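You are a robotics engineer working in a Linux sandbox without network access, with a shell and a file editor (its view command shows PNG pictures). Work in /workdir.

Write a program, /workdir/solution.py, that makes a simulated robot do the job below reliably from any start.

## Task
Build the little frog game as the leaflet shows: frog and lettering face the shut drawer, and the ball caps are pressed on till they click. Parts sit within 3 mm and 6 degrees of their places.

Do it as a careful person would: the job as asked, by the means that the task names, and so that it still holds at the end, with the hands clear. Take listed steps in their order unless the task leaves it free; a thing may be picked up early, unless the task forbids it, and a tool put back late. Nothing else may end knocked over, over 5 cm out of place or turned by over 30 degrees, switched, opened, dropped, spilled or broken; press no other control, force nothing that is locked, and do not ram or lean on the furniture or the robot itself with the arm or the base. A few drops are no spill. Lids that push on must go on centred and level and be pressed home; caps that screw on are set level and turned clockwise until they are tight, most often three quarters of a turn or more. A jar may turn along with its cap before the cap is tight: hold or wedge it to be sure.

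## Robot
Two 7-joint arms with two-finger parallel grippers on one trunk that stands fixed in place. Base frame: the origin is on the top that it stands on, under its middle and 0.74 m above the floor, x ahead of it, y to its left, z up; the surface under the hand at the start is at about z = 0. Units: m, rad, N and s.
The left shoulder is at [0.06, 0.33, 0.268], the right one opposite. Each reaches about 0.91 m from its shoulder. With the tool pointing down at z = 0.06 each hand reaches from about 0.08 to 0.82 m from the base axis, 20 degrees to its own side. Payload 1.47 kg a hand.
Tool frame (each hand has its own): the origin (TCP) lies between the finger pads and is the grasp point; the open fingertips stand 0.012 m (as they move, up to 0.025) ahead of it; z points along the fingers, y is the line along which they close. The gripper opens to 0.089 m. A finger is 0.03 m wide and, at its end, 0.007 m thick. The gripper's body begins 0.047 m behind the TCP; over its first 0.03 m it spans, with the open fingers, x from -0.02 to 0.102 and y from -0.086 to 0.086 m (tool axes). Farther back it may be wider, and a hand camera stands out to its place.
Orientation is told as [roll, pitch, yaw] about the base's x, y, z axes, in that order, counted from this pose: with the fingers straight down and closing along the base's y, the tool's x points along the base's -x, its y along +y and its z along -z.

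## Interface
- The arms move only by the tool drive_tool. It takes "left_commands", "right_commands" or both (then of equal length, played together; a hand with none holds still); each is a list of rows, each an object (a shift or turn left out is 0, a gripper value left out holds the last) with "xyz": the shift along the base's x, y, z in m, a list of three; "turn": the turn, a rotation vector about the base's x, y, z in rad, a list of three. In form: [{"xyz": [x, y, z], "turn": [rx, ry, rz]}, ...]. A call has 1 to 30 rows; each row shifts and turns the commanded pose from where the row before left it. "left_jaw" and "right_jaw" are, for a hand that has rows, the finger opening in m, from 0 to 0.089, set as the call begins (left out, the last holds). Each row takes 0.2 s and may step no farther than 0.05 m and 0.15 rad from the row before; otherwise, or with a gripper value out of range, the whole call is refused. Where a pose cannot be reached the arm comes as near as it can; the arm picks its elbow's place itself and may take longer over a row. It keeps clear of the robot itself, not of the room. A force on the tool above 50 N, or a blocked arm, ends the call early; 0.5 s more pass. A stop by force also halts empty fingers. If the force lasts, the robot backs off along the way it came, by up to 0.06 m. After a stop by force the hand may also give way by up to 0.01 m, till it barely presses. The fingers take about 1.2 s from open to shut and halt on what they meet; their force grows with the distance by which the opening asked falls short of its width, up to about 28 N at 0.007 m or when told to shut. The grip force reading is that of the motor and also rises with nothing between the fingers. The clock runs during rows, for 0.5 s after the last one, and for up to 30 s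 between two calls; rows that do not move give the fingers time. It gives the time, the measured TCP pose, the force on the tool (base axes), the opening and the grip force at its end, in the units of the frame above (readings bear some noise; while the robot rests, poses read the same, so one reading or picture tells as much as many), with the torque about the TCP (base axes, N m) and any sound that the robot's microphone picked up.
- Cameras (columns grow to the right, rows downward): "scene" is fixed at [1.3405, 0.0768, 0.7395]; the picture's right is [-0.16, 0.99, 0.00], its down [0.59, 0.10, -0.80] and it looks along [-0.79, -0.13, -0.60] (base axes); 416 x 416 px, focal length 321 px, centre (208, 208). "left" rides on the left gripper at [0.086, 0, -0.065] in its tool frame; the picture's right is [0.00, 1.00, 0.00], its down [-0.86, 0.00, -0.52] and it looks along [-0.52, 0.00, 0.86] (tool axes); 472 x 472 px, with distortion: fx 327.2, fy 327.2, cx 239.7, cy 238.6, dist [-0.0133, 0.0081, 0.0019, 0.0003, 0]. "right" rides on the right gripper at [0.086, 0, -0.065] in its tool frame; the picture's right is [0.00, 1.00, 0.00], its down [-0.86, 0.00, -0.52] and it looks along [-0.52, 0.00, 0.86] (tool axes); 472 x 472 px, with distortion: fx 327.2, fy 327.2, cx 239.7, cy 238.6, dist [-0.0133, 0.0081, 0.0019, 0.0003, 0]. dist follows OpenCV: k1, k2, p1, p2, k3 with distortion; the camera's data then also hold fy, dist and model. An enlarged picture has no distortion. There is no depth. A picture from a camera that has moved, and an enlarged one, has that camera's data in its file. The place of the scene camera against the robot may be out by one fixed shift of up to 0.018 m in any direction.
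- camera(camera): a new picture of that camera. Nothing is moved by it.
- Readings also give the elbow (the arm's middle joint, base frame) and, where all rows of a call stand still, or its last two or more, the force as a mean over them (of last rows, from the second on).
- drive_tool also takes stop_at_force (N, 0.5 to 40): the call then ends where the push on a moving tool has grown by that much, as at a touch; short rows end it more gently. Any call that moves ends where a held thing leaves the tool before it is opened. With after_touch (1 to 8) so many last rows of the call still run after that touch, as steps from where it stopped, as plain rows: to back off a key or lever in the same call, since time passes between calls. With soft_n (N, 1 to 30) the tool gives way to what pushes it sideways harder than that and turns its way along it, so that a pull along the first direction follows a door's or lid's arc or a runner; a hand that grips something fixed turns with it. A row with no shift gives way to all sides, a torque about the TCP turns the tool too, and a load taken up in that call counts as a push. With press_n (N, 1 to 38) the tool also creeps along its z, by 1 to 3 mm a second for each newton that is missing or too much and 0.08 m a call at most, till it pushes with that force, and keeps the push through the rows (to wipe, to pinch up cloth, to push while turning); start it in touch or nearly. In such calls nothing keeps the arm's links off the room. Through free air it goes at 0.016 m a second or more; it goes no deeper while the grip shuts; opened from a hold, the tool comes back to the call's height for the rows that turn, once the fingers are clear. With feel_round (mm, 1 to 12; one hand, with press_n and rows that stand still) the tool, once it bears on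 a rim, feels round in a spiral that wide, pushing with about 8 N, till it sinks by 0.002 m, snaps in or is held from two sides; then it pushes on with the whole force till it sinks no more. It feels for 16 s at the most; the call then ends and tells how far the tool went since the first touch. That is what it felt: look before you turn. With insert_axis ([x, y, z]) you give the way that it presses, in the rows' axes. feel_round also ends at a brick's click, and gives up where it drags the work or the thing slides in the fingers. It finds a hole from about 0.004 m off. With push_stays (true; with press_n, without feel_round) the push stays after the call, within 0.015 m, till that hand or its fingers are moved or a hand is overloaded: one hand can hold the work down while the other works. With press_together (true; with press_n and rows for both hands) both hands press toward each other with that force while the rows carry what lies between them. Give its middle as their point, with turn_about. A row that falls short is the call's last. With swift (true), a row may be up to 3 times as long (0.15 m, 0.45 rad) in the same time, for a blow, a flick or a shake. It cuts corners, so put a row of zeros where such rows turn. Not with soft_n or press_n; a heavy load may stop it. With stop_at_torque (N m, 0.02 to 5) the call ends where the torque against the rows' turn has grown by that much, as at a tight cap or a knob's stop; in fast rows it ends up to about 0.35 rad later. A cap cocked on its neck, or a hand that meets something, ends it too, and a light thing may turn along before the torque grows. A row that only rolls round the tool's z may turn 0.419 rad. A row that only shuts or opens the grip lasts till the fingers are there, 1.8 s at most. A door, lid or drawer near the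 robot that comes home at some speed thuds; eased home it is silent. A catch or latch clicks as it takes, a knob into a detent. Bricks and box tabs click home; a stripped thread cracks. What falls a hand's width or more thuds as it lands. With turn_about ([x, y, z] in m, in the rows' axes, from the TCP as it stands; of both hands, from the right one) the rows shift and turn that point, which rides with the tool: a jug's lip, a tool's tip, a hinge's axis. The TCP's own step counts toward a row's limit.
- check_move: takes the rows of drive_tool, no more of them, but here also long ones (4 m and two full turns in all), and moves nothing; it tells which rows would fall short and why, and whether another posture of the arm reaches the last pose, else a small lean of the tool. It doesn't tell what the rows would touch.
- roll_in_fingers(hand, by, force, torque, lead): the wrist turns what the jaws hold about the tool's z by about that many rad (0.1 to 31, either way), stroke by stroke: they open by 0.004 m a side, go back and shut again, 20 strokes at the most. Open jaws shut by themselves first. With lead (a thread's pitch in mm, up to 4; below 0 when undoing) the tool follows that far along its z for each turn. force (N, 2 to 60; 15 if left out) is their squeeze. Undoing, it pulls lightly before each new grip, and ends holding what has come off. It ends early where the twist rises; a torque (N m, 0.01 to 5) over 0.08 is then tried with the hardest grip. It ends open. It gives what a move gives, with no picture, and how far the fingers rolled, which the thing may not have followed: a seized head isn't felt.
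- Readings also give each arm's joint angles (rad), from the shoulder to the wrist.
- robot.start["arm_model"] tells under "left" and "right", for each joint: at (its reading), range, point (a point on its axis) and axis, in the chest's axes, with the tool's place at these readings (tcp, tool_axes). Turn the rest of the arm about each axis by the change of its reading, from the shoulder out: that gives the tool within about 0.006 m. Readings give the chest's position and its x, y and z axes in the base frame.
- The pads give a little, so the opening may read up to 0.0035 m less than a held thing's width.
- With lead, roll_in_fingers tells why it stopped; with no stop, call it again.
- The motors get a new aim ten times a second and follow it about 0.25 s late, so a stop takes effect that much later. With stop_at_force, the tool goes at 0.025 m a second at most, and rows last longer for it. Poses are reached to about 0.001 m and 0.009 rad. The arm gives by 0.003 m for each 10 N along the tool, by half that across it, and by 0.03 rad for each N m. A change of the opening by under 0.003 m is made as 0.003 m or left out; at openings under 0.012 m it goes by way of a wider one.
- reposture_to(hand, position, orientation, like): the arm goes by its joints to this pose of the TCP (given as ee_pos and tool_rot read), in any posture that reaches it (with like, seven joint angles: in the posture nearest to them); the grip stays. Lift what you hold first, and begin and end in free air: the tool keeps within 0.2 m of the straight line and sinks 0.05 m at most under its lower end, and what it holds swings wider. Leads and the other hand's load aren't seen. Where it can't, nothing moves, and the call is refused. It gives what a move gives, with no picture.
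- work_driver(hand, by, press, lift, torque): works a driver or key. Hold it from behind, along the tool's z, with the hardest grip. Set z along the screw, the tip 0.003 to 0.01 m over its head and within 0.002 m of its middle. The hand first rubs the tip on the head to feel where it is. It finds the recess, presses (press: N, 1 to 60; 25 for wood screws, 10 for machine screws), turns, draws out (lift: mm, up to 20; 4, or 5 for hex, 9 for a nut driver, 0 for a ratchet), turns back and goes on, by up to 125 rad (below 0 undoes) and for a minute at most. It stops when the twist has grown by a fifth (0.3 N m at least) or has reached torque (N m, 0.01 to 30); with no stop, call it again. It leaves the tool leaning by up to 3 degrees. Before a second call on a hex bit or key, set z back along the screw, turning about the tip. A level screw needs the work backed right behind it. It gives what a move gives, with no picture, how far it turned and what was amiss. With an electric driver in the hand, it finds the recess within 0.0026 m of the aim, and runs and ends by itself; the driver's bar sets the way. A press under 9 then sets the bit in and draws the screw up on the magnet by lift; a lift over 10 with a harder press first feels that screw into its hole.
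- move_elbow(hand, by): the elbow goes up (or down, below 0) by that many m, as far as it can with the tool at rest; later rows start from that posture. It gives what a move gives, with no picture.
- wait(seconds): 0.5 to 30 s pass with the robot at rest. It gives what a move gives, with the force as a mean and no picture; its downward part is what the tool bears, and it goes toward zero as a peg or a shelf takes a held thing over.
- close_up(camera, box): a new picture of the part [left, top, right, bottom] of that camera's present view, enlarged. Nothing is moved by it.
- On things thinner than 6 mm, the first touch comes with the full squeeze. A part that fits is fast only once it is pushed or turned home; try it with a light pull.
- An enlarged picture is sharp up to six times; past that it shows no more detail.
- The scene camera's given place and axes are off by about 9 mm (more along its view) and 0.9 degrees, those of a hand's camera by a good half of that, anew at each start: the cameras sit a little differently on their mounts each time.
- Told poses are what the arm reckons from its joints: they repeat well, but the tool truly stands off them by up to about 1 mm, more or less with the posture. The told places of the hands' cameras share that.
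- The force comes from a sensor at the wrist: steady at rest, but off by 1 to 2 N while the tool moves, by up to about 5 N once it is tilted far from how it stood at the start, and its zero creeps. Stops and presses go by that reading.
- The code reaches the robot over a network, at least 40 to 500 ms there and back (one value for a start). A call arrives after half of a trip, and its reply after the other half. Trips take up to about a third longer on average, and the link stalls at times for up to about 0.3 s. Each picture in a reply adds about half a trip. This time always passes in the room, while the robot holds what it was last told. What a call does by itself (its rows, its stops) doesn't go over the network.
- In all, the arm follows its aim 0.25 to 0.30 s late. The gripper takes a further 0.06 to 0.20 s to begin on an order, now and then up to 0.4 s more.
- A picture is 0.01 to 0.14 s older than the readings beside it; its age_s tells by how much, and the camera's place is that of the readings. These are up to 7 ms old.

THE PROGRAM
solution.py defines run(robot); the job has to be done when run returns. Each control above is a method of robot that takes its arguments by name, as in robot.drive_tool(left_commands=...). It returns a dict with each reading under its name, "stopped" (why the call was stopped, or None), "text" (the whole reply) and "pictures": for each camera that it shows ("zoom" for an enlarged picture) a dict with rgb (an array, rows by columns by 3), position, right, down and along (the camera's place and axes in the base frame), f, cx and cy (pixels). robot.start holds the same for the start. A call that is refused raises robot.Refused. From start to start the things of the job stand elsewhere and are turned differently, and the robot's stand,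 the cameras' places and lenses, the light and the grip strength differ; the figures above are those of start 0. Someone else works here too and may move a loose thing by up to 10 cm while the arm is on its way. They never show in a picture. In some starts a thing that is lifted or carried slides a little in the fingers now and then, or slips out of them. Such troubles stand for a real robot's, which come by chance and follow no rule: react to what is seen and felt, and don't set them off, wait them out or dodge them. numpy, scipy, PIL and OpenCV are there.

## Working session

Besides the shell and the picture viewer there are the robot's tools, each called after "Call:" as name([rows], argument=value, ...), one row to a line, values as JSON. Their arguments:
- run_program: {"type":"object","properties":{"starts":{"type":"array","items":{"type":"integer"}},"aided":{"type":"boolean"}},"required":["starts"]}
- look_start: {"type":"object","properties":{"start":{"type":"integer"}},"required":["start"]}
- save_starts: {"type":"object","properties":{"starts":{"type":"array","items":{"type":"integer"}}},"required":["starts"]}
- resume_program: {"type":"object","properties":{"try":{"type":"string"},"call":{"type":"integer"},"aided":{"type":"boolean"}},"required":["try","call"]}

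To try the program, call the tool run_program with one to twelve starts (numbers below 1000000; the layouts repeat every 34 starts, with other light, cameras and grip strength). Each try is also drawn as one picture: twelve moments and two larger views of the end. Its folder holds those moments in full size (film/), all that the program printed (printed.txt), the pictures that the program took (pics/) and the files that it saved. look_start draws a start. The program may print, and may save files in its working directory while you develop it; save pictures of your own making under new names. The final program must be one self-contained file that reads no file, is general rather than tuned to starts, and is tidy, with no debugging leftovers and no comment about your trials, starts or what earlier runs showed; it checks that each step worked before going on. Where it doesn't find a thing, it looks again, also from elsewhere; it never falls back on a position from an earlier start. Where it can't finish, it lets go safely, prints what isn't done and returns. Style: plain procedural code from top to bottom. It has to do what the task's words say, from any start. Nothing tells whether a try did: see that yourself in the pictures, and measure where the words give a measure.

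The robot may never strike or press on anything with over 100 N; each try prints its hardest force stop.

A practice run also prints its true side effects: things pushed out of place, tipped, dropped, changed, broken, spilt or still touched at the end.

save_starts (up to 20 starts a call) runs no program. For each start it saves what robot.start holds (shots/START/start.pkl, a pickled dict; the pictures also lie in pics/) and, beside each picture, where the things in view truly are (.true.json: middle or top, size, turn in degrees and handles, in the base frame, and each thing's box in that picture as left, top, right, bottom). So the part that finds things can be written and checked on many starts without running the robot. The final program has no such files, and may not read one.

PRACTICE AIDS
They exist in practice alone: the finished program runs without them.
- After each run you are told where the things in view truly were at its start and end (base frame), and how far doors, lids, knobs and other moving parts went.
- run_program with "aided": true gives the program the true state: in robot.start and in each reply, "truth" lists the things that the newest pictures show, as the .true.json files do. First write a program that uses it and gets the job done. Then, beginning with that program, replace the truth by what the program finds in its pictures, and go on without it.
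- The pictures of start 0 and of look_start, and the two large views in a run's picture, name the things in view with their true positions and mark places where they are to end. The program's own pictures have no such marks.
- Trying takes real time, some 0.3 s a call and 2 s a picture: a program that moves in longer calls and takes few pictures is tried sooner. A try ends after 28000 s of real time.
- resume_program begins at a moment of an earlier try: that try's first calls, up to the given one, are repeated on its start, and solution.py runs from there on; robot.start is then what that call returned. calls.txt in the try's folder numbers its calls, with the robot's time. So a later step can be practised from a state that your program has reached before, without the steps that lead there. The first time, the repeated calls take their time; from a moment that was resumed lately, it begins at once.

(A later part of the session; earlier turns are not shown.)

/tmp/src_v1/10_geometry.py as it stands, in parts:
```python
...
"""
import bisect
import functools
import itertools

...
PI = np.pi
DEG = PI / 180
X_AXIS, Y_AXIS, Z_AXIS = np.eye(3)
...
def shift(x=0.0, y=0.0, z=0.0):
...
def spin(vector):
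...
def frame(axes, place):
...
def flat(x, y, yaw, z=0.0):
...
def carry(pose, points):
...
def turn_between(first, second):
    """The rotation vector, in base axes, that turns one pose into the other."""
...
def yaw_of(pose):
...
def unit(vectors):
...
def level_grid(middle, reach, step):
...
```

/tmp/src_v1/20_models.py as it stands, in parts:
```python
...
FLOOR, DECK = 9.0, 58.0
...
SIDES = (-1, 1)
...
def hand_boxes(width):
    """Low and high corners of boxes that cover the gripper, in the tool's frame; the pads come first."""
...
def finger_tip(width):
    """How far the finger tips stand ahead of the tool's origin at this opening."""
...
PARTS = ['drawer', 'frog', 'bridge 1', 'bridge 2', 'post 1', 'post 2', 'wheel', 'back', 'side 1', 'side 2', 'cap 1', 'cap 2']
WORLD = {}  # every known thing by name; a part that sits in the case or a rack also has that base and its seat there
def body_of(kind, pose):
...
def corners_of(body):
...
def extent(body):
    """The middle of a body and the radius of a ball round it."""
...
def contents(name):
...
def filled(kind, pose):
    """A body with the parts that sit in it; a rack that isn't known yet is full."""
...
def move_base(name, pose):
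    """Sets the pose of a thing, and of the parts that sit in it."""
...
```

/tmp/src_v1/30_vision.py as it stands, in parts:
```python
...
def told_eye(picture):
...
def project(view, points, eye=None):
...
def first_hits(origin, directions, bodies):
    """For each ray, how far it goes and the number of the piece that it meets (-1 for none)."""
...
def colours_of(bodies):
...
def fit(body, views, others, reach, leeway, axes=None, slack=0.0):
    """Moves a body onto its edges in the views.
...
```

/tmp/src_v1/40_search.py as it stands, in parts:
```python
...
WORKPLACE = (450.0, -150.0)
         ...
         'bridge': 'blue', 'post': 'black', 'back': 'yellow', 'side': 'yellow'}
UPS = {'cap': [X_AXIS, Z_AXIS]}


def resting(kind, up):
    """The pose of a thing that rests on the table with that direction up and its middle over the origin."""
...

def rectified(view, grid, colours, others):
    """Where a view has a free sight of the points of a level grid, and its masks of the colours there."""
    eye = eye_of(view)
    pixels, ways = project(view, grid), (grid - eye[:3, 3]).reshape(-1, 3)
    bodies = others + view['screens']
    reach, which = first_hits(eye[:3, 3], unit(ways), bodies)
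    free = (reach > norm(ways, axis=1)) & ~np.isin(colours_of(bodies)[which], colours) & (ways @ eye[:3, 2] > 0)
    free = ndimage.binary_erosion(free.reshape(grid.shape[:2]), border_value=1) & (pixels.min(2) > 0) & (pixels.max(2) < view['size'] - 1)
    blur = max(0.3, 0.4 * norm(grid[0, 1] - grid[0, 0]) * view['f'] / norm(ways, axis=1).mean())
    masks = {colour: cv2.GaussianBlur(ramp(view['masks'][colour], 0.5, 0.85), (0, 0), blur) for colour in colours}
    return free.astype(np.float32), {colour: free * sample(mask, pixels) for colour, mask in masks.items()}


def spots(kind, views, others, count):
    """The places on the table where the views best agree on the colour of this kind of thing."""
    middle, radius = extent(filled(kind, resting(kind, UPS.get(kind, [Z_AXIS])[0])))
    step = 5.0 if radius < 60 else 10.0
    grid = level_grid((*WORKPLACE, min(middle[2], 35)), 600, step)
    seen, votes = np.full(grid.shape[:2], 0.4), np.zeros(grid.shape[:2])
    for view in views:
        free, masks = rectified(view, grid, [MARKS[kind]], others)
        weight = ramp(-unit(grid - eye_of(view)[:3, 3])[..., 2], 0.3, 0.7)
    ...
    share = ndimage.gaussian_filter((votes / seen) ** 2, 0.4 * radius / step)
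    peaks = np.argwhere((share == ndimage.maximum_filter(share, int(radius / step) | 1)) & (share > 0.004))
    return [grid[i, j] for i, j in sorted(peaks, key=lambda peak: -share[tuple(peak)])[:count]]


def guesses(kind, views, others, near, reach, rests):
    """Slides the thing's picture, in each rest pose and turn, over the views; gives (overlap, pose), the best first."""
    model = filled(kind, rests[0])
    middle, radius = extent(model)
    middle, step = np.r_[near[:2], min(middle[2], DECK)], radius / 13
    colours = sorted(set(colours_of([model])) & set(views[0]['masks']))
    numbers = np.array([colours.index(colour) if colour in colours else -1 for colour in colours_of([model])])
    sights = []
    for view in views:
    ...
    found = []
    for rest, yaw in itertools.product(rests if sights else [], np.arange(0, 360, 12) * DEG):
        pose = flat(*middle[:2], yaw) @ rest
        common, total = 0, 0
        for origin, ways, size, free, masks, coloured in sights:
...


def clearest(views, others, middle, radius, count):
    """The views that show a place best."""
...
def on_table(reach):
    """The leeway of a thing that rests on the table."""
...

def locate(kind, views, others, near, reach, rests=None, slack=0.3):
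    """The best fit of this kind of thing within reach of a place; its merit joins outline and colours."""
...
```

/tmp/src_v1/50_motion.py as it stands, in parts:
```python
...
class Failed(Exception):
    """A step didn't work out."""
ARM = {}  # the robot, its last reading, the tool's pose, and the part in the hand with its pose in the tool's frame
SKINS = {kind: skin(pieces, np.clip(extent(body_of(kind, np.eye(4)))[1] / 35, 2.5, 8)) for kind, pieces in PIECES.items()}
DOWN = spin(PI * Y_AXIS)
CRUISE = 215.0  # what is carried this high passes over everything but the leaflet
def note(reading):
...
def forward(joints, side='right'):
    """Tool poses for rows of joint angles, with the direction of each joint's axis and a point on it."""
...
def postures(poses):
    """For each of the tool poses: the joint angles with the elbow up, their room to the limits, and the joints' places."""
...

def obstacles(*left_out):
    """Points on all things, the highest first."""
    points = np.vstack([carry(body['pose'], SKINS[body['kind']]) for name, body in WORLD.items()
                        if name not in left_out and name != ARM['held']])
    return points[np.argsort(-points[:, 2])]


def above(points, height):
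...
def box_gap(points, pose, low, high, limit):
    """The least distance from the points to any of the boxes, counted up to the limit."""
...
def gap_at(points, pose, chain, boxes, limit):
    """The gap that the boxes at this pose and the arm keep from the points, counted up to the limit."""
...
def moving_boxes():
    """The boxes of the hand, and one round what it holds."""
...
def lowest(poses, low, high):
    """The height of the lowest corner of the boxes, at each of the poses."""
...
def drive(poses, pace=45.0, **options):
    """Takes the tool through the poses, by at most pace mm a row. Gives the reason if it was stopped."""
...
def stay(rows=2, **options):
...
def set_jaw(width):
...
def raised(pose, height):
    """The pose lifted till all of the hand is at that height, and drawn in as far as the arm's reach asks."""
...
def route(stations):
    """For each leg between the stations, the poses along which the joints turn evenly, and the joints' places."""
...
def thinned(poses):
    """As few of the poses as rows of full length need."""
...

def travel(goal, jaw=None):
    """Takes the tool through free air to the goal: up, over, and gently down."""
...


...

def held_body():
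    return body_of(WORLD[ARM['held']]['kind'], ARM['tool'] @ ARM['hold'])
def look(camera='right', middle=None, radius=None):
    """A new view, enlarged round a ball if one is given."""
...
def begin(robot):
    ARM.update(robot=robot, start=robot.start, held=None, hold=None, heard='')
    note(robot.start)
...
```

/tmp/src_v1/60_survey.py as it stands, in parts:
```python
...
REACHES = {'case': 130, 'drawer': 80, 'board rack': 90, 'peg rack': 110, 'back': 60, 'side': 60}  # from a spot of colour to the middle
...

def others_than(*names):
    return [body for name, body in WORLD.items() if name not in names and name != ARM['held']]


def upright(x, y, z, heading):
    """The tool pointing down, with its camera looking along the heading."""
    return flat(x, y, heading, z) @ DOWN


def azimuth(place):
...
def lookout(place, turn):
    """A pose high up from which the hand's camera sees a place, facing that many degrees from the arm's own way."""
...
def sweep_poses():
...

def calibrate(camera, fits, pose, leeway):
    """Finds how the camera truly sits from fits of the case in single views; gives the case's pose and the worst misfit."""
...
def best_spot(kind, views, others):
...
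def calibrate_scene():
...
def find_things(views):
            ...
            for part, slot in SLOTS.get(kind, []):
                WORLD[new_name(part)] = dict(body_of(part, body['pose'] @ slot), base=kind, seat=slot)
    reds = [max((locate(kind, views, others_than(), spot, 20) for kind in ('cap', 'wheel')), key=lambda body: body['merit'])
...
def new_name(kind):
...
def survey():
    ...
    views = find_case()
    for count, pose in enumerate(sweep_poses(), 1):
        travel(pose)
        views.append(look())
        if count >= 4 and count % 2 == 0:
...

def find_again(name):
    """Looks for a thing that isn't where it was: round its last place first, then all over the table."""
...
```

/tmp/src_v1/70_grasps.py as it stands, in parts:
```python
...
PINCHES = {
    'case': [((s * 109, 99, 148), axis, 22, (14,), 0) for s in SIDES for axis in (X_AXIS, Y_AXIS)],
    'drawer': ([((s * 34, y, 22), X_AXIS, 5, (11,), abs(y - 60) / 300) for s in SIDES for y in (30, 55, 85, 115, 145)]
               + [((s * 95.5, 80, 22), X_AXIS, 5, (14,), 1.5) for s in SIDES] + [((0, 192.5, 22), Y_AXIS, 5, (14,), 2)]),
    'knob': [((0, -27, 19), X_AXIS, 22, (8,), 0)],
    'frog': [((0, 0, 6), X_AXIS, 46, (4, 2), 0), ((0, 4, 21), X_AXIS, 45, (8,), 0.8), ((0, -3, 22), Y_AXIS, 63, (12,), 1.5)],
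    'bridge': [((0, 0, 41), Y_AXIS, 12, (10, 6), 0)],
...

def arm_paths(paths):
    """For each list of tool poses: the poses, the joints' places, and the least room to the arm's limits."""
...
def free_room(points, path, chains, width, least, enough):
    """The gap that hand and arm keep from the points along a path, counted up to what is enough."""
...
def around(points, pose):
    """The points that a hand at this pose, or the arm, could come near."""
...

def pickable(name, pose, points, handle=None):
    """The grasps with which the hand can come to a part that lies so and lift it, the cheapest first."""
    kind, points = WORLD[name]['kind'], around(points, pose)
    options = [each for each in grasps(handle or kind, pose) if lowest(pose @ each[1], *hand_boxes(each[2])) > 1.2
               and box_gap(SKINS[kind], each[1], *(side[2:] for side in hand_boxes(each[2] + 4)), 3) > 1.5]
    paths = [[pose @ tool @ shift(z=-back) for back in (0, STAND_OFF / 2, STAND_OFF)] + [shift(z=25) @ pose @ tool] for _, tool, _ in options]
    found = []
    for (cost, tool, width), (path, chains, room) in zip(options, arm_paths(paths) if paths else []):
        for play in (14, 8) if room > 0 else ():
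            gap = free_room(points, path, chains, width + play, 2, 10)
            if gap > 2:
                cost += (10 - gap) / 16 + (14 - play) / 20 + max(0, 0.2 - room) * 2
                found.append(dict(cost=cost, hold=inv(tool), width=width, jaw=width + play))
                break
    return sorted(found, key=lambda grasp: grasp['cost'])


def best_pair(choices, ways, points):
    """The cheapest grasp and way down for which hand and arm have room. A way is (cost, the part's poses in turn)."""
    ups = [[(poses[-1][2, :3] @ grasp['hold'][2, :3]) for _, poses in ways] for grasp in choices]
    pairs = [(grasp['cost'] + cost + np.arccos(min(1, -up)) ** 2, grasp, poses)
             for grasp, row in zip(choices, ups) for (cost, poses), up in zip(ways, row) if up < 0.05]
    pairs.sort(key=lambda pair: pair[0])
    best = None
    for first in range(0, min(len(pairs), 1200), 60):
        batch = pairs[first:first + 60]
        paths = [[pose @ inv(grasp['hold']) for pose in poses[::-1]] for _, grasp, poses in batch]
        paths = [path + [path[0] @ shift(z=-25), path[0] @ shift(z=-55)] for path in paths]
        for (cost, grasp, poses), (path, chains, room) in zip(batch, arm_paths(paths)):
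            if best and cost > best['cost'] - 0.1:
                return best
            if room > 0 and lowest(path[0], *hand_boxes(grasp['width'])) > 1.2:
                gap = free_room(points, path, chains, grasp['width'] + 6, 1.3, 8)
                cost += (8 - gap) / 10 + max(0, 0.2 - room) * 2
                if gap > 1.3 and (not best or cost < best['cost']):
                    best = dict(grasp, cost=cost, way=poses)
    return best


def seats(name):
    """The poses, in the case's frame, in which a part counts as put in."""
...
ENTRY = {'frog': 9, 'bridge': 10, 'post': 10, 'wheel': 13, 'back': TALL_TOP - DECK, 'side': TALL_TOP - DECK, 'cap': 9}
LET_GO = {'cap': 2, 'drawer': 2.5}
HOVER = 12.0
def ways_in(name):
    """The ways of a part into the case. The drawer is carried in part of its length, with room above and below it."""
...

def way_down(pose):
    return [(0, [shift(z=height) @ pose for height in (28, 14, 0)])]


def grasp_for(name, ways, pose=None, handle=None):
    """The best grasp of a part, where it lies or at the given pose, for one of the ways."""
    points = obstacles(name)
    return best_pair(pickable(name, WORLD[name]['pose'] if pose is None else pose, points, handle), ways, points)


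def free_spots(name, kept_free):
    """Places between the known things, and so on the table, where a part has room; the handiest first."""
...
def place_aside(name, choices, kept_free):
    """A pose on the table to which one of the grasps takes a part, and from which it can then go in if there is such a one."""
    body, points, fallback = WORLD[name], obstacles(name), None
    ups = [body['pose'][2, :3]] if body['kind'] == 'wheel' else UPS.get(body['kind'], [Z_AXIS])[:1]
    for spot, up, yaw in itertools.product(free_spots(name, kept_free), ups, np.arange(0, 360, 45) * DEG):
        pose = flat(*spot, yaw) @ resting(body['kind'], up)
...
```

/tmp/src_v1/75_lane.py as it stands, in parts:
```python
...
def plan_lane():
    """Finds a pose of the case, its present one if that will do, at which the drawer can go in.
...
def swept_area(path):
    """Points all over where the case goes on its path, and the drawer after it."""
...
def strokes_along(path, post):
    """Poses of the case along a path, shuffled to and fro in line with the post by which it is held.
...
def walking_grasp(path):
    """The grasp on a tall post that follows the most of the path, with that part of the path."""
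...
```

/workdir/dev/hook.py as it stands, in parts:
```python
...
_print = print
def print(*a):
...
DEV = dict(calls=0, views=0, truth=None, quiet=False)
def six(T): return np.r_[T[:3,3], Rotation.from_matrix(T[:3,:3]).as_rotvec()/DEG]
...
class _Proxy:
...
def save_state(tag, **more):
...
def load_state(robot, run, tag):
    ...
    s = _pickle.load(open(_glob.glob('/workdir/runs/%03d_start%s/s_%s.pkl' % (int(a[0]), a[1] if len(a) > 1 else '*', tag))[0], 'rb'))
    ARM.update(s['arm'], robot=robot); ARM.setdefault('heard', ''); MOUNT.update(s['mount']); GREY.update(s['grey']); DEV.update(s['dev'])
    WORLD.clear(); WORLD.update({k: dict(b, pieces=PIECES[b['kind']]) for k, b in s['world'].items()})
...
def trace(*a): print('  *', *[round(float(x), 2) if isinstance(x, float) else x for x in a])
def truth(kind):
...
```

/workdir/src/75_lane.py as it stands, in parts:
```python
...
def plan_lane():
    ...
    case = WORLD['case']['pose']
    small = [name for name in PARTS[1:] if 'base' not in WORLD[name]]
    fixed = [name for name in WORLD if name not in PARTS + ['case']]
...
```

```bash
cd /workdir; python - <<'E'
import re
def sub(path, old, new, count=1):
    s=open(path).read(); assert s.count(old)>=1, (path, old[:60]); open(path,'w').write(s.replace(old,new,count))
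sub('src/10_geometry.py','import bisect\n','import bisect\nimport contextlib\n')

# ---- vision
s=open('src/30_vision.py').read()
s+='''

def best_fit(body, views, others, trials, axes=None, slack=0.0):
    """Fits with each (reach, leeway) in turn; a later, freer fit counts only where it is clearly better."""
    fits = [fit(body, views, others, reach, leeway, axes, slack) for reach, leeway in trials]
    return fits[np.argmax([found['score'] - 0.075 * rank for rank, found in enumerate(fits)])]
'''
open('src/30_vision.py','w').write(s)

# ---- search
p='src/40_search.py'
sub(p,'''UPS = {'cap': [X_AXIS, Z_AXIS]}
''','''UPS = {'cap': [X_AXIS, Z_AXIS], 'post': [X_AXIS, Y_AXIS], 'bridge': [Y_AXIS, -Y_AXIS]}  # what points up in a part at rest, if not its z
LATTICE = [unit(np.array(up, float)) for up in itertools.product((0, 1, -1), repeat=3) if any(up)]
''')
sub(p,'''def rectified(view, grid''','''def tumbles(kind):
    """What may point up in a part that has fallen, less the directions that look the same."""
    if kind == 'cap':
        return [up for up in LATTICE if up[0] >= 0 and up[1] == 0]
    return [up for up in LATTICE if kind in ('frog', 'side') or tuple(up[:2]) >= (0, 0)]


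def turned(poses, yaws=range(0, 360, 12)):
    """Each of the poses, turned about the upright by each of these degrees."""
    return [flat(0, 0, yaw * DEG) @ pose for pose in poses for yaw in yaws]


def centred(body):
    """The pose of a body moved till its middle is over the origin."""
    return shift(*-extent(body)[0][:2]) @ body['pose']


def levels(points, ground):
    """The height of what a thing would lie on at each of the points."""
    origin = np.array([*WORKPLACE, 1e6])
    ways = unit(points.reshape(-1, 3) * [1, 1, 0] - origin)
    return np.maximum(0, origin[2] + first_hits(origin, ways, ground)[0] * ways[:, 2]).reshape(points.shape[:-1])


def rectified(view, grid''')
sub(p,'''    free = (reach > norm(ways, axis=1)) & ~np.isin(colours_of(bodies)[which], colours) & (ways @ eye[:3, 2] > 0)
''','''    alike = colours + ['paper'] + (['hole', 'green', 'steel'] if 'black' in colours else [])
    free = (reach > norm(ways, axis=1)) & ~np.isin(colours_of(bodies)[which], alike) & (ways @ eye[:3, 2] > 0)
''')
sub(p,'''def spots(kind, views, others, count):
    """The places on the table where the views best agree on the colour of this kind of thing."""
''','''def spots(kind, views, others, count, ground=(), least=0.004):
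    """The places on the table, or on the things of the ground, where the views best agree on the colour of this kind of thing."""
''')
sub(p,'''    grid = level_grid((*WORKPLACE, min(middle[2], 35)), 600, step)
''','''    grid = level_grid((*WORKPLACE, min(middle[2], 35)), 600, step)
    grid[..., 2] += levels(grid, ground)
''')
sub(p,'(share > 0.004))','(share > least))')
sub(p,'''def guesses(kind, views, others, near, reach, rests):
    """Slides the thing's picture, in each rest pose and turn, over the views; gives (overlap, pose), the best first."""
    model = filled(kind, rests[0])
    middle, radius = extent(model)
    middle, step = np.r_[near[:2], min(middle[2], DECK)], radius / 13
''','''def guesses(kind, views, others, near, reach, starts):
    """Slides the thing's picture, in each of the starting poses, over the views; gives (overlap, pose), the best first."""
    model = filled(kind, starts[0])
    middle, radius = extent(model)
    middle, step = np.r_[near[:2], min(middle[2], corners_of(model)[:, 2].min() + DECK)], radius / 13
''')
sub(p,'''    for rest, yaw in itertools.product(rests if sights else [], np.arange(0, 360, 12) * DEG):
        pose = flat(*middle[:2], yaw) @ rest
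''','''    for start in starts if sights else []:
        pose = shift(*middle[:2]) @ start
''')
s=open(p).read()
s=s[:s.index('def locate(')]+'''def locate(kind, views, others, near, reach, starts=None, fallen=False):
    """The best fit of this kind of thing within reach of a place; its merit joins outline and colours."""
    starts = starts or turned([resting(kind, up) for up in UPS.get(kind, [Z_AXIS])])
    model = filled(kind, starts[0])
    middle, radius = extent(model)
    band, views = max(4, radius / 7), clearest(views, others, np.r_[near[:2], middle[2]], radius, 3)
    leeway, tries = ((8, 8, 8, 0.3, 0.3, 0.3), 12) if fallen else (on_table(band), 4)
    best, tried = dict(model, merit=0.0, score=0.0), []
    for overlap, pose in guesses(kind, views, others, near, reach, starts):
        if len(tried) == tries or overlap < 0.2 or overlap + 1 < 2 * best['merit']:
            break
        if all(norm(turn_between(pose, other)) > 0.7 for other in tried):
            tried.append(pose)
            body = fit(dict(model, pose=pose), views, others, band * (1 + fallen), leeway, slack=0.3)
            body.update(overlap=overlap, merit=(overlap + body['score']) / 2)
            best = max(best, body, key=lambda each: each['merit'])
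    return best
'''
open(p,'w').write(s)

# ---- motion
p='src/50_motion.py'
sub(p,'''def obstacles(*left_out):
    """Points on all things, the highest first."""
    points = np.vstack([carry(body['pose'], SKINS[body['kind']]) for name, body in WORLD.items()
                        if name not in left_out and name != ARM['held']])
''','''def others_than(*names):
    """The things whose places are known, less these and what the hand holds."""
    return [body for name, body in WORLD.items() if name not in names and name != ARM['held'] and not body.get('lost')]


def obstacles(*left_out):
    """Points on all other things, the highest first."""
    points = np.vstack([carry(body['pose'], SKINS[body['kind']]) for body in others_than(*left_out)])
''')
s=open(p).read()
a,b=s.index('def travel('),s.index('def held_body')
s=s[:a]+'''def free_route(goal):
    """The lowest way to the goal that keeps clear of everything: the poses up and over, and those down."""
    points, boxes, start = obstacles(), moving_boxes(), ARM['tool']
    near = norm(goal[:2, 3] - start[:2, 3]) < 30 and norm(turn_between(start, goal)) < 0.35
    small = bool(ARM['held']) and extent(held_body())[1] < 60
    best = -np.inf, None
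    for height in [0] * int(near) + [85, 125, 170] * int(small) + [CRUISE, CRUISE + 50, CRUISE + 100]:
        low = 0 < height < CRUISE
        legs = route([start, raised(start, height), raised(shift(z=25 * low) @ goal, height), goal])
        poses, chains = (sum((leg[k] for leg in legs), []) for k in (0, 1))
        gaps = np.array([gap_at(points, pose, chain, boxes, 30) for pose, chain in zip(poses, chains)])
        ends = np.minimum(*(norm(np.array(poses)[:, :3, 3] - end[:3, 3], axis=1) for end in (start, goal)))
        wanted = np.clip(ends / 12 - 1, 0.5, 18)
        if low:
            wanted[len(legs[0][0]) - 1:-len(legs[2][0])] = 28
        if (gaps - wanted).min() > best[0]:
            best = (gaps - wanted).min(), legs
        if best[0] >= 0:
            break
    if best[0] < -15:
        raise Failed('there is no free way for the hand')
    (up, _), (over, _), (down, _) = best[1]
    return up + over, down


def travel(goal, jaw=None):
    """Takes the tool through free air to the goal: up, over, and gently down."""
    options = {} if jaw is None else dict(right_jaw=jaw / 1000)
    for _ in range(3):
        over, down = free_route(goal)
        stopped = None if all(at(pose) for pose in over) else drive(thinned(over), **options)
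        if not stopped and not at(goal):
            straighten()
            stopped = drive(thinned(down), stop_at_force=10, **options)
        if stopped and 'blocked' not in stopped:
            raise Failed(f'the hand was {stopped}')
        straighten()
        if at(goal):
            if jaw is not None and abs(ARM['width'] - jaw) > 2:
                set_jaw(jaw)
            return
    raise Failed('the hand did not arrive')


def at(pose):
    return norm(pose[:3, 3] - ARM['tool'][:3, 3]) < 3 and norm(turn_between(pose, ARM['tool'])) < 0.03


def reposture(side, joints):
    pose = forward([joints], side)[0][0]
    angles = Rotation.from_matrix((pose @ DOWN)[:3, :3]).as_euler('xyz')
    note(ARM['robot'].reposture_to(hand=side, position=(pose[:3, 3] / 1000).tolist(), orientation=angles.tolist(), like=list(joints)))


def straighten():
    """The elbow wanders off to a side as the arm follows rows; this brings it back."""
    joints, room, chain = (each[0] for each in postures([ARM['tool']]))
    if norm(1000 * np.array(ARM['reading']['right_elbow']) - chain[3]) > 30:
        note(ARM['robot'].move_elbow(hand='right', by=0.3))
    if abs(ARM['reading']['right_joint angles'][2]) > 0.7 and room > 0:
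        poses, _, chains = forward(np.linspace(ARM['reading']['right_joint angles'], joints, 8))
        points, boxes = obstacles(), moving_boxes()
        if min(min(gap_at(points, pose, links, boxes, 70), lowest(pose, *boxes)) for pose, links in zip(poses, chains)) > 60:
            with contextlib.suppress(ARM['robot'].Refused):
                reposture('right', joints.tolist())


def park_left_arm():
    for swing in (-0.9, -1.6, -2.3):
        reposture('left', [swing, 0.35, 0, 0.9, 0, 1.5, -1])


'''+s[b:]
s=s.replace("held=None, hold=None, heard='')","held=None, hold=None, heard='', used=[])")
open(p,'w').write(s)

# ---- survey
p='src/60_survey.py'
sub(p,'''def others_than(*names):
    return [body for name, body in WORLD.items() if name not in names and name != ARM['held']]


''','')
sub(p,'''def calibrate(camera''','''def visits(poses):
    """Takes the hand to each of the poses in turn; an empty hand leaves out those that it can't get to."""
    for pose in poses:
        try:
            travel(pose, None if ARM['held'] else 89)
        except Failed:
            if ARM['held']:
                raise
        else:
            yield pose


def close_views(middle, radius):
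    """Enlarged views of a place, from three sides and from the scene camera."""
    views = [look('right', middle, radius) for _ in visits(lookout(middle, turn) for turn in (60, 180, 300))]
    return views + [look('scene', middle, radius)]


def calibrate(camera''')
sub(p,'''                WORLD[new_name(part)] = dict(body_of(part, body['pose'] @ slot), base=kind, seat=slot)''',
'''                WORLD[new_name(part)] = dict(body_of(part, body['pose'] @ slot), base=kind, seat=slot, rack=kind, slot=slot)''')
sub(p,'''    for count, pose in enumerate(sweep_poses(), 1):
        travel(pose)
        views.append(look())''','''    for count, _ in enumerate(visits(sweep_poses()), 1):
        views.append(look())''')
s=open(p).read()
s=s[:s.index('def find_again')]+'''def ground_for(name):
    """The things that a part may come to lie on."""
    return [WORLD[base] for base in ('case', 'drawer', 'peg rack', 'board rack') if base != name]


def examine(name, spot):
    """Looks closely at a place for a part that may lie there any way up, or as it last stood."""
    kind, reach = WORLD[name]['kind'], REACHES.get(WORLD[name]['kind'], 25)
    rests = [shift(z=levels(spot, ground_for(name))) @ resting(kind, up) for up in UPS.get(kind, []) + tumbles(kind)]
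    starts = turned(rests, range(0, 360, 15)) + [centred(WORLD[name])]
    return locate(kind, close_views(spot, extent(WORLD[name])[1] + reach + 10), others_than(name), spot, reach, starts, fallen=True)


def find_again(name):
    """Looks for a thing that isn't where it was: round its last place first, then all over the table."""
    kind, near = WORLD[name]['kind'], extent(WORLD[name])[0] * [1, 1, 0]
    others, views, tried = others_than(name, *contents(name)), [], []
    for _ in visits([lookout(near, turn) for turn in (120, 240, 40)] + [raised(pose, CRUISE) for pose in sweep_poses()]):
        views += [look()] + ([look('scene', near, 330)] if len(views) < 3 else [])
        if name in PARTS[1:]:
            fresh = [spot for spot in spots(kind, views, others, 12, ground_for(name), 0.05) if all(norm(spot - old) > 20 for old in tried)]
            tried += fresh[:1]
            body = examine(name, fresh[0]) if fresh else dict(merit=0)
        else:
            body = best_spot(kind, views, others)
        if body['merit'] > 0.62:
            WORLD[name].update(base=None, lost=False)
            move_base(name, body['pose'])
            return
    raise Failed(f'the {name} was not found again')
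'''
open(p,'w').write(s)
sub('src/75_lane.py',"if 'base' not in WORLD[name]]","if not WORLD[name].get('base') and not WORLD[name].get('lost')]")

# ---- grasps
p='src/70_grasps.py'
s=open(p).read()
a,b=s.index("    'frog': [((0, 0, 6)"),s.index('def arm_paths')
s=s[:a]+'''    'frog': [((0, 0, 6), X_AXIS, 46, (4, 2, 0), 0), ((0, 4, 21), X_AXIS, 45, (8, 4), 0.8), ((0, -3, 22), Y_AXIS, 63, (12, 6), 1.5)]
            + [((x, 0, 5), Y_AXIS, 58, (8, 4, 1), 1 + abs(x) / 30) for x in (0, -12, 12)],
    'bridge': [((0, 0, 41), Y_AXIS, 12, (10, 6), 0), ((0, 0, 10), X_AXIS, 58, (4, 2, 0), 0.5)]
              + [((s * 24, 0, 9), X_AXIS, 10, (4, 2, 0), 1) for s in SIDES],
    'post': [((0, 0, 26), X_AXIS, 12, (10, 6, 3, 0), 0), ((0, 0, 26), Y_AXIS, 18, (10, 6, 3, 0), 0.2), ((0, 0, 15), Z_AXIS, 50, (4,), 2)],
    'wheel': [((0, 0, 0), axis, 28.7, (13, 9, 5, 0), 0) for axis in (Y_AXIS, Z_AXIS)] + [((0, 0, 0), X_AXIS, 62, (8, 5), 0.5)],
    'back': [((0, 0, 108), Y_AXIS, 6, (16, 10), 0)],
    'side': [((20, 0, 56), Y_AXIS, 6, (16, 10), 0)],
    'cap': [((0, 0, 18), axis, 25, (11, 8, 5), 0) for axis in (X_AXIS, Y_AXIS)] + [((0, 0, 17.5), Z_AXIS, 35, (10, 7), 0.5)]}
STAND_OFF = 70.0  # how far from a part the hand stops for its last look


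@functools.lru_cache
def grasps(kind, handle):
    """All the ways to hold a part: (cost, the tool's pose in the part's frame, width, how much wider the fingers may come)."""
    found = []
    for point, axis, width, bites, cost in PINCHES[handle]:
        start = frame(np.c_[np.roll(axis, -1), axis, np.roll(axis, 1)], point)
        for flip, pitch, (rank, bite), aside in itertools.product((0, PI), range(0, 360, 15), enumerate(bites), (0, -6, 6, -11, 11)):
            tool = start @ spin(pitch * DEG * Y_AXIS) @ spin(flip * Z_AXIS) @ shift(aside, 0, bite - finger_tip(width))
            clear = lambda play: all(box_gap(SKINS[kind], tool @ shift(z=-back), *hand_boxes(width + play), 3) > 1.5 for back in (0, 20))
            plays = [play for play in (14, 8) if clear(play)] if clear(4) else []
            if plays:
                found.append((cost + 0.15 * rank + (aside / 18) ** 2, tool, width, plays))
    return found


'''+s[b:]
a,b=s.index('def pickable'),s.index('def seats')
s=s[:a]+'''def pickable(name, pose, points, handle=None):
    """The grasps with which the hand can come to a part that lies so and lift it, the cheapest first.

    A grasp that was used again and again costs more, so that another one gets its turn.
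    """
    kind, points = WORLD[name]['kind'], around(points, pose)
    options = [each for each in grasps(kind, handle or kind)
               if pose[2, :3] @ each[1][:3, 2] < -np.cos(62 * DEG) and lowest(pose @ each[1], *hand_boxes(each[2])) > 1.2]
    paths = [[pose @ each[1] @ shift(z=-back) for back in (0, STAND_OFF / 2, STAND_OFF)] + [shift(z=25) @ pose @ each[1]] for each in options]
    used = [tool for part, tool in ARM['used'] if part == name]
    found = []
    for (cost, tool, width, plays), (path, chains, room) in zip(options, arm_paths(paths) if paths else []):
        for play in plays if room > 0 else ():
            gap = free_room(points, path, chains, width + play, 2, 10)
            if gap > 2:
                cost += np.arccos(min(1, -path[0][2, 2])) ** 2 + (10 - gap) / 16 + (14 - play) / 20 + max(0, 0.2 - room) * 2
                cost += 0.5 * max(0, sum(norm(turn_between(tool, old)) < 0.4 and norm(tool[:3, 3] - old[:3, 3]) < 20 for old in used) - 2)
                found.append(dict(cost=cost, hold=inv(tool), width=width, jaw=width + play))
                break
    return sorted(found, key=lambda grasp: grasp['cost'])


def best_pair(choices, ways, points):
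    """The cheapest grasp and way for which hand and arm have room. A way is (cost, the part's poses in turn).

    The hand likes to point down, and to have its camera on the upper side.
    """
    if not choices:
        return None
    rises = np.einsum('gij,wj->giw', [grasp['hold'][:3, :3] for grasp in choices], [poses[-1][2, :3] for _, poses in ways])
    costs = np.add.outer([grasp['cost'] for grasp in choices], [cost for cost, _ in ways])
    costs += np.arccos(np.clip(-rises[:, 2], -1, 1)) ** 2 + 0.7 * np.maximum(0, -rises[:, 0])
    order = [(i, j) for i, j in zip(*np.unravel_index(np.argsort(costs, axis=None), costs.shape)) if rises[i, 2, j] < 0.05]
    best = None
    for first in range(0, min(len(order), 3000), 60):
        batch = [(costs[i, j], choices[i], ways[j][1]) for i, j in order[first:first + 60]]
        paths = [[pose @ inv(grasp['hold']) for pose in poses[::-1]] for _, grasp, poses in batch]
        paths = [path + [path[0] @ shift(z=-25), path[0] @ shift(z=-55)] for path in paths]
        for (cost, grasp, poses), (path, chains, room) in zip(batch, arm_paths(paths)):
            if best and cost > best['cost'] - 0.1:
                return best
            if room > 0 and lowest(path[0], *hand_boxes(grasp['width'])) > 1.2:
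                gap = free_room(points, path, chains, grasp['width'] + 6, 1.3, 8)
                cost += (8 - gap) / 10 + max(0, 0.2 - room) * 2
                if gap > 1.3 and (not best or cost < best['cost']):
                    best = dict(grasp, cost=cost, way=poses)
    return best


'''+s[b:]
s=s.replace("LET_GO = {'cap': 2, 'drawer': 2.5}","LET_GO = {'cap': 1, 'drawer': 1.5}")
s=s.replace('''def way_down(pose):
    return [(0, [shift(z=height) @ pose for height in (28, 14, 0)])]
''','''def way_down(pose):
    return [(0, [shift(z=height) @ pose for height in (30, 15, 0)])]


def ways_to(name, base):
    """The ways of a part into the case, or back into its rack."""
    if base == 'case':
        return ways_in(name)
    return [way_down(WORLD[base]['pose'] @ WORLD[name]['slot'] @ spin(yaw * Z_AXIS))[0] for yaw in (0, PI)]
''')
s=s.replace('''UPS.get(body['kind'], [Z_AXIS])[:1]
    for spot, up, yaw in itertools.product(free_spots(name, kept_free), ups, np.arange(0, 360, 45) * DEG):''','''UPS.get(body['kind'], [Z_AXIS])
    for up, spot, yaw in itertools.product(ups, free_spots(name, kept_free), np.arange(0, 360, 45) * DEG):''')
open(p,'w').write(s)
E
cat > src/80_handling.py <<'E'


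# ---------------------------------------------------------------- picking up and putting down

# How freely a fit may move each of these, from hardly to far: (reach, leeway).
BASE_TRIALS = [(3, (1.5, 1.5, 0.4, 0.002, 0.002, 0.008)), (8, (5, 5, 0.5, 0.002, 0.002, 0.03)), (25, on_table(25))]
HOLD_TRIALS = [(3, (0.5, 0.3, 0.4, 0.004, 0.01, 0.004)), (8, (4, 0.5, 4, 0.01, 0.15, 0.01)), (20, (10, 0.5, 10, 0.02, 0.4, 0.02))]
SEAT_TRIALS = [(4, (1, 1, 0.2, 0.004, 0.004, 0.015)), (8, (4, 4, 4, 0.1, 0.1, 0.1))]


def base_fit(name, views, trials):
    """The case or a rack as the views show it, or None if they don't."""
    pose = flat(*WORLD[name]['pose'][:2, 3], yaw_of(WORLD[name]['pose']))
    if name == 'case':
        body = best_fit(body_of(name, pose), views, others_than(name), trials)
    else:
        body = best_fit(filled(name, pose), views, others_than(name, *contents(name)), trials)
    trace('refit', name, views[0]['camera'], body['score'], sum(m['total'] for m in body['matches']), six(inv(pose) @ body['pose']))
    return body if body['score'] > 0.5 and sum(len(match['points']) for match in body['matches']) > 40 else None


def refit(name, views, trials=BASE_TRIALS[:2]):
    """Corrects the pose of the case or a rack, and so of all that is in it; tells whether it is seen there."""
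    body = base_fit(name, views, trials)
    if body:
        move_base(name, body['pose'])
    return bool(body)


def confirm(name):
    """Looks at a thing from where the hand is and corrects its pose. Gives the name of what isn't seen there, if any."""
    body = WORLD[name]
    if name == 'case':
        return None if refit(name, [look()]) else name
    if body.get('base'):
        views = [look()]
        base_seen = refit(body['base'], views)
        found = best_fit(body, views, others_than(name), SEAT_TRIALS[:1])
        trace('confirm', name, found['score'], six(inv(body['pose']) @ found['pose']))
        if found['score'] < (0.4 if base_seen else 0.65):
            return name if base_seen else body['base']
        body.update(pose=found['pose'], seat=inv(WORLD[body['base']]['pose']) @ found['pose'])
        return None
    middle, radius = extent(body)
    starts = turned([centred(body)], (0, -12, 12, -24, 24, -36, 36))
    found = locate(body['kind'], [look('right', middle, radius + 25)], others_than(name), middle, 20, starts)
    trace('confirm', name, found['merit'], found['score'], six(inv(body['pose']) @ found['pose']))
    if found['merit'] < 0.6:
        return name
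    body['pose'] = found['pose']
    return None


def apart(first, second):
    """How far the same thing at two poses lies from itself, at the most."""
    return norm(corners_of(first) - corners_of(second), axis=1).max()


def approach(name, choose):
    """Brings the open hand round a thing, with the grasp that choose gives for where it lies."""
    for _ in range(6):
        grasp = choose()
        if not grasp:
            return None
        trace('grasp', name, grasp['cost'], six(inv(grasp['hold'])), grasp['jaw'])
        ARM['used'].append((name, inv(grasp['hold'])))
        planned = dict(WORLD[name])
        travel(planned['pose'] @ inv(grasp['hold']) @ shift(z=-STAND_OFF), grasp['jaw'])
        lost = confirm(name)
        if lost:
            find_again(lost)
        elif apart(planned, WORLD[name]) < 8:
            goal = WORLD[name]['pose'] @ inv(grasp['hold'])
            if not drive([goal @ shift(z=15 - STAND_OFF), goal], stop_at_force=5) and at(goal):
                return grasp
            drive([goal @ shift(z=-STAND_OFF)])
    raise Failed(f'the hand could not get at the {name}')


def take(name, choose):
    """Grips a thing; gives the grasp, or None if there is none."""
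    for _ in range(4):
        grasp = approach(name, choose)
        if not grasp:
            return None
        set_jaw(0)
        if abs(ARM['width'] - grasp['width']) < 3.5:
            error = inv(ARM['tool']) @ WORLD[name]['pose'] @ inv(grasp['hold'])
            ARM.update(held=name, hold=shift(error[0, 3], 0, error[2, 3]) @ grasp['hold'], grasp=grasp, heard='')
            WORLD[name]['base'] = None
            return grasp
        let_go(grasp['jaw'], STAND_OFF)
    raise Failed(f'the {name} could not be gripped')


def let_go(width, back=55):
    if ARM['held']:
        move_base(ARM['held'], held_body()['pose'])
        ARM['held'] = None
    set_jaw(width)
    drive([ARM['tool'] @ shift(z=-back)], pace=15, stop_at_force=15)


def check_grip():
    if abs(ARM['width'] - ARM['grasp']['width']) > 0.5 * ARM['grasp']['width'] or 'left the tool' in (ARM['reading']['stopped'] or ''):
        raise Failed(f"the {ARM['held']} slipped from the fingers")


def lift():
    drive([shift(z=25) @ ARM['tool']], stop_at_force=15)
    check_grip()


def measure_hold(views, thorough=False):
    """Finds the held part, which may have slid or turned between the pads, in the views."""
    part, others, tool = held_body(), others_than(), ARM['tool']
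    views = [dict(view, screens=view['screens'][:-1]) for view in views]
    best = best_fit(part, views, others, HOLD_TRIALS, tool, 0.15)
    trace('hold', len(views), best['score'], six(inv(tool) @ best['pose'] @ inv(part['pose']) @ tool))
    if best['score'] < (0.85 if thorough else 0.55):
        pads = tool @ shift(z=finger_tip(ARM['width']) - 12)
        slides = [pads @ shift(x, 0, z) @ spin(turn * Y_AXIS) @ inv(pads)
                  for x, z in ((0, 0), (-9, 0), (9, 0), (0, 9)) for turn in np.linspace(-0.6, 0.6, 9)]
        slid = max((fit(dict(part, pose=slide @ part['pose']), views, others, *HOLD_TRIALS[1], tool, 0.15) for slide in slides),
                   key=lambda found: found['score'])
        trace('hold wide', slid['score'], six(inv(tool) @ slid['pose'] @ inv(part['pose']) @ tool))
        best = slid if slid['score'] > best['score'] + 0.15 else best
    if best['score'] < 0.35:
        raise Failed(f"the {ARM['held']} isn't seen in the hand")
    ARM['hold'] = inv(tool) @ best['pose']


def inspect_hold():
    """Shows the held part broadside to the scene camera, which then sees any slide that the hand's camera can't."""
    place = ARM['tool'][:3, 3]
    sight = told_eye(ARM['start']['pictures']['scene'])[:3, 3] - place
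    poses = [raised(upright(*place, np.arctan2(sight[1], sight[0]) + turn * DEG), 130) for turn in (90, -90, 60, -60, 120, -120)]
    points, boxes = obstacles(), moving_boxes()
    for pose in [shift(z=rise) @ pose for rise in (0, 40, 80, 120) for pose in poses]:
        _, room, chain = (each[0] for each in postures([pose]))
        if room > 0.05 and gap_at(points, pose, chain, boxes, 30) > 25:
            travel(pose)
            break
    middle, radius = extent(held_body())
    measure_hold([look(), look('scene', middle, radius + 40)], thorough=True)


def measure_at(base):
    """Finds the held part and the case or rack that it is to go in, in the same pictures; tells whether that is still there."""
    own = look()
    middle, radius = extent(held_body())
    seen = ARM['held'] != 'drawer' and refit(base, [own])
    if seen:
        scene = look('scene', middle - [0, 0, 25], radius + 60)
        found = base_fit(base, [scene], [(4, (3, 3, 0.01, 1e-4, 1e-4, 1e-4))])
    else:
        scene = look('scene', extent(WORLD[base])[0], 1.7 * extent(WORLD[base])[1])
        found = base_fit(base, [scene], BASE_TRIALS)
        if not found:
            return False
        if apart(body_of(base, found['pose']), WORLD[base]) > 2:
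            move_base(base, found['pose'])
    if found:
        scene['centre'] = scene['centre'] + project(scene, carry(found['pose'] @ inv(WORLD[base]['pose']), middle)) - project(scene, middle)
    measure_hold([own, scene] if found else [own])
    return True


def follow(way, beyond, force):
    """Moves the held part slowly along a straight way and a little beyond, till it meets something."""
    ahead = unit(way[-1][:3, 3] - way[0][:3, 3])
    drive([pose @ inv(ARM['hold']) for pose in (shift(*ahead * 5) @ way[0], shift(*ahead * beyond) @ way[-1])], 2.5, stop_at_force=force)
    check_grip()
    trace('follow', six(inv(way[-1]) @ held_body()['pose']))


def shortfall(way):
    """How far the held part stands before the end of a way."""
    return (way[-1] - held_body()['pose'])[:3, 3] @ unit(way[-1][:3, 3] - way[0][:3, 3])


def present_grasp():
    return dict(ARM['grasp'], hold=ARM['hold'])


def hover(name, base):
    """Brings the held part to the start of its way in, as measured there. Gives that way."""
    for _ in range(5):
        pair = best_pair([present_grasp()], ways_to(name, base), obstacles())
        if not pair:
            raise Failed(f'the {name} has no way in as it is held')
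        planned = WORLD[base]['pose']
        travel(pair['way'][0] @ inv(ARM['hold']))
        if not measure_at(base):
            find_again(base)
            continue
        way = [WORLD[base]['pose'] @ inv(planned) @ pose for pose in pair['way']]
        if apart(held_body(), dict(held_body(), pose=way[0])) < 9:
            return way
    raise Failed(f'the {name} could not be lined up')


def press_cap(way):
    """Presses the held cap on to its pin; tells whether it clicked or, at least, holds against a light pull."""
    down = [0, 0, -1]
    if shortfall(way) > 3 and 'snap' not in ARM['heard']:
        stay(2, press_n=18, feel_round=5, insert_axis=down)
    for force in (12, 20, 28, 35, 38):
        if 'snap' not in ARM['heard'] and shortfall(way) < 3:
            stay(8, press_n=force, insert_axis=down)
            check_grip()
    trace('pressed', shortfall(way), ARM['heard'])
    return 'snap' in ARM['heard'] or holds_fast()


def holds_fast():
    """Tries the held part with a light pull."""
    stay(3)
    start = ARM['tool']
    drive([shift(z=12) @ start], 1, stop_at_force=4)
    check_grip()
    return ARM['tool'][2, 3] - start[2, 3] < 3 and ARM['force'][2] < 1


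NUDGES = [(0, 0)] * 3 + [(-1.3, 0), (1.3, 0), (0, 1.3), (0, -1.3), (0, 0), (1.6, 1.6), (-1.6, -1.6), (1.6, -1.6), (-1.6, 1.6)]


def put_in(name, base='case'):
    """Lowers or slides the held part in and lets go; where it catches, it is measured and lined up anew."""
    kind = WORLD[name]['kind']
    for attempt, (x, y) in enumerate(NUDGES[2:] if kind == 'drawer' else NUDGES):
        if attempt in (2, 7) and kind != 'drawer':
            inspect_hold()
        way = hover(name, base)
        nudge = shift(*WORLD[base]['pose'][:3, :3] @ ((y, 0, x) if kind == 'drawer' else (x, y, 0)))
        follow([nudge @ pose for pose in way], *((0, 4) if kind == 'drawer' else (3, 5)))
        seat = inv(WORLD[base]['pose']) @ shift(z=-LET_GO.get(kind, 0)) @ way[-1]
        if kind == 'drawer':
            seat = shift(y=-shortfall(way)) @ seat
            went_in = seat[1, 3] > -245
        else:
            went_in = press_cap(way) if kind == 'cap' else shortfall(way) < 3
        if went_in:
            let_go(ARM['grasp']['width'] + 8)
            WORLD[name].update(base=base, seat=seat, pose=WORLD[base]['pose'] @ seat, pressed=True)
            return
        stay(1)
        drive([way[0] @ inv(ARM['hold'])], pace=15, stop_at_force=20)
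        check_grip()
    raise Failed(f'the {name} would not go in')


def set_down(pose):
    """Lays the held part on the table."""
    way = way_down(pose)[0][1]
    travel(way[0] @ inv(ARM['hold']))
    with contextlib.suppress(Failed):
        measure_hold([look()])
    follow(way, 3, 3)
    let_go(ARM['grasp']['jaw'])


def rack_pair(name, choices):
    """The best of the grasps for putting a part back into its rack, if it has come out of one."""
    body = WORLD[name]
    return 'rack' in body and not body.get('base') and best_pair(choices, ways_to(name, body['rack']), obstacles(name))


def move_aside(name, kept_free):
    """Puts a part back into its rack, or else lays it down at a handy place."""
    def choose():
        choices = pickable(name, WORLD[name]['pose'], obstacles(name))
        pair = rack_pair(name, choices)
        if pair:
            return dict(pair, racked=True)
        pose = place_aside(name, choices, kept_free)
        return None if pose is None else best_pair(choices, way_down(pose), obstacles(name))

    grasp = take(name, choose)
    if not grasp:
        raise Failed(f'there is no way to move the {name}')
    lift()
    if grasp.get('racked'):
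        put_in(name, WORLD[name]['rack'])
    else:
        set_down(grasp['way'][-1])


def lay_anywhere():
    """Lowers what the hand holds on to a free place of the table, whichever way up it is, and lets go."""
    name = ARM['held']
    spot = free_spots(name, corners_of(WORLD['case']))[0]
    tool = upright(*spot, 0, azimuth(spot) + PI)
    travel(shift(z=35 - lowest(tool, *moving_boxes())) @ tool)
    drive([shift(z=finger_tip(ARM['width']) + 2) @ tool], 2.5, stop_at_force=3)
    let_go(min(89, ARM['width'] + 14))
    WORLD[name]['lost'] = True


def free_hand():
    """After a mishap: puts away what the hand still holds, or looks for what has fallen out of it."""
    name = ARM['held']
    set_jaw(0)
    if name == 'case':
        let_go(ARM['grasp']['jaw'])
    elif ARM['width'] < 2.5:
        WORLD[name].update(pose=held_body()['pose'], lost=True, pressed='snap' in ARM['heard'])
        ARM['held'] = None
        find_again(name)
    elif ARM['grasp'].get('stubborn') and WORLD[name]['kind'] not in ('back', 'side'):
        lay_anywhere()
    else:
        ARM['grasp']['stubborn'] = True
        inspect_hold()
        if rack_pair(name, [present_grasp()]):
            return put_in(name, WORLD[name]['rack'])
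        pose = None if WORLD[name]['kind'] in ('back', 'side') else place_aside(name, [present_grasp()], corners_of(WORLD['case']))
        if pose is None:
            raise Failed(f'there is no place for the {name}')
        set_down(pose)
E
cat > src/90_steps.py <<'E'


# ---------------------------------------------------------------- the steps of the leaflet

def check_case():
    """Measures the case anew from above."""
    for _ in visits(lookout(WORLD['case']['pose'][:3, 3], turn) for turn in (140, 220, 60)):
        if refit('case', [look()], BASE_TRIALS[::-1]) and not confirm('case'):
            return calibrate_scene()
        find_again('case')
    raise Failed('the case could not be measured')


def walk_case(path):
    start = path[0]
    grasp = take('case', lambda: walking_grasp(path) if apart(WORLD['case'], body_of('case', start)) < 12 else None)
    if grasp:
        post = inv(grasp['hold'])[:3, 3]
        drive([pose @ inv(ARM['hold']) for pose in strokes_along(grasp['path'], post)], stop_at_force=22)
        let_go(grasp['jaw'])
    check_case()


def clear_lane():
    """Moves small parts and the case till the drawer has a free way in."""
    for _ in range(10):
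        path, in_way = plan_lane()
        trace('lane', len(path), six(inv(path[0]) @ path[-1]), in_way)
        if not in_way and len(path) == 1:
            return
        for name in in_way:
            move_aside(name, swept_area(path))
        if len(path) > 1:
            walk_case(path)
        else:
            check_case()
    raise Failed('the way for the drawer could not be cleared')


def fetch(name):
    """Picks a part up so that it can go in; where no grasp allows that, it is first put down at a better place."""
    for _ in range(4):
        if name == 'drawer':
            clear_lane()
        if take(name, lambda: grasp_for(name, ways_in(name))):
            return lift()
        move_aside(name, corners_of(WORLD['case']))
    raise Failed(f'no grasp was found for the {name}')


def shut_drawer():
    """Eases the drawer shut, with the open fingers against its front on both sides of the knob."""
    def choose():
        way = [WORLD['drawer']['pose'], WORLD['case']['pose'] @ seats('drawer')[0]]
        return grasp_for('drawer', [(0, way)], handle='knob')

    grasp = approach('drawer', choose)
    if not grasp:
        raise Failed("the drawer's front is out of reach")
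    shut = WORLD['case']['pose'] @ seats('drawer')[0]
    drive([shut @ shift(y=-6) @ inv(grasp['hold'])], 3, stop_at_force=5)
    drive([shut @ shift(y=12) @ inv(grasp['hold'])], 1, stop_at_force=3)
    trace('shut', six(inv(shut) @ ARM['tool'] @ grasp['hold']))
    back = shift(*-15 * shut[:3, 1]) @ ARM['tool']
    drive([back, back @ shift(z=-STAND_OFF)], 15)
    WORLD['drawer'].update(seat=seats('drawer')[0], pose=shut)


def at_seat(name):
    """Whether a part, as last seen, is in its place in the case."""
    body, case = WORLD[name], WORLD['case']['pose']
    return any(norm(body['pose'][:3, 3] - (case @ seat)[:3, 3]) < 2.6 and norm(turn_between(body['pose'], case @ seat)) < 9 * DEG
               for seat in seats(name))


def seen_near_seat(name, views, trials):
    """Corrects the pose of a part in the case; tells whether the views show it."""
    body = WORLD[name]
    found = best_fit(body, views, others_than(name), trials)
    trace('seat', name, len(views), found['score'], sum(m['total'] for m in found['matches']), six(inv(body['pose']) @ found['pose']))
    if found['score'] > 0.5:
        body.update(pose=found['pose'], seat=inv(WORLD['case']['pose']) @ found['pose'])
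    return found['score'] > 0.5


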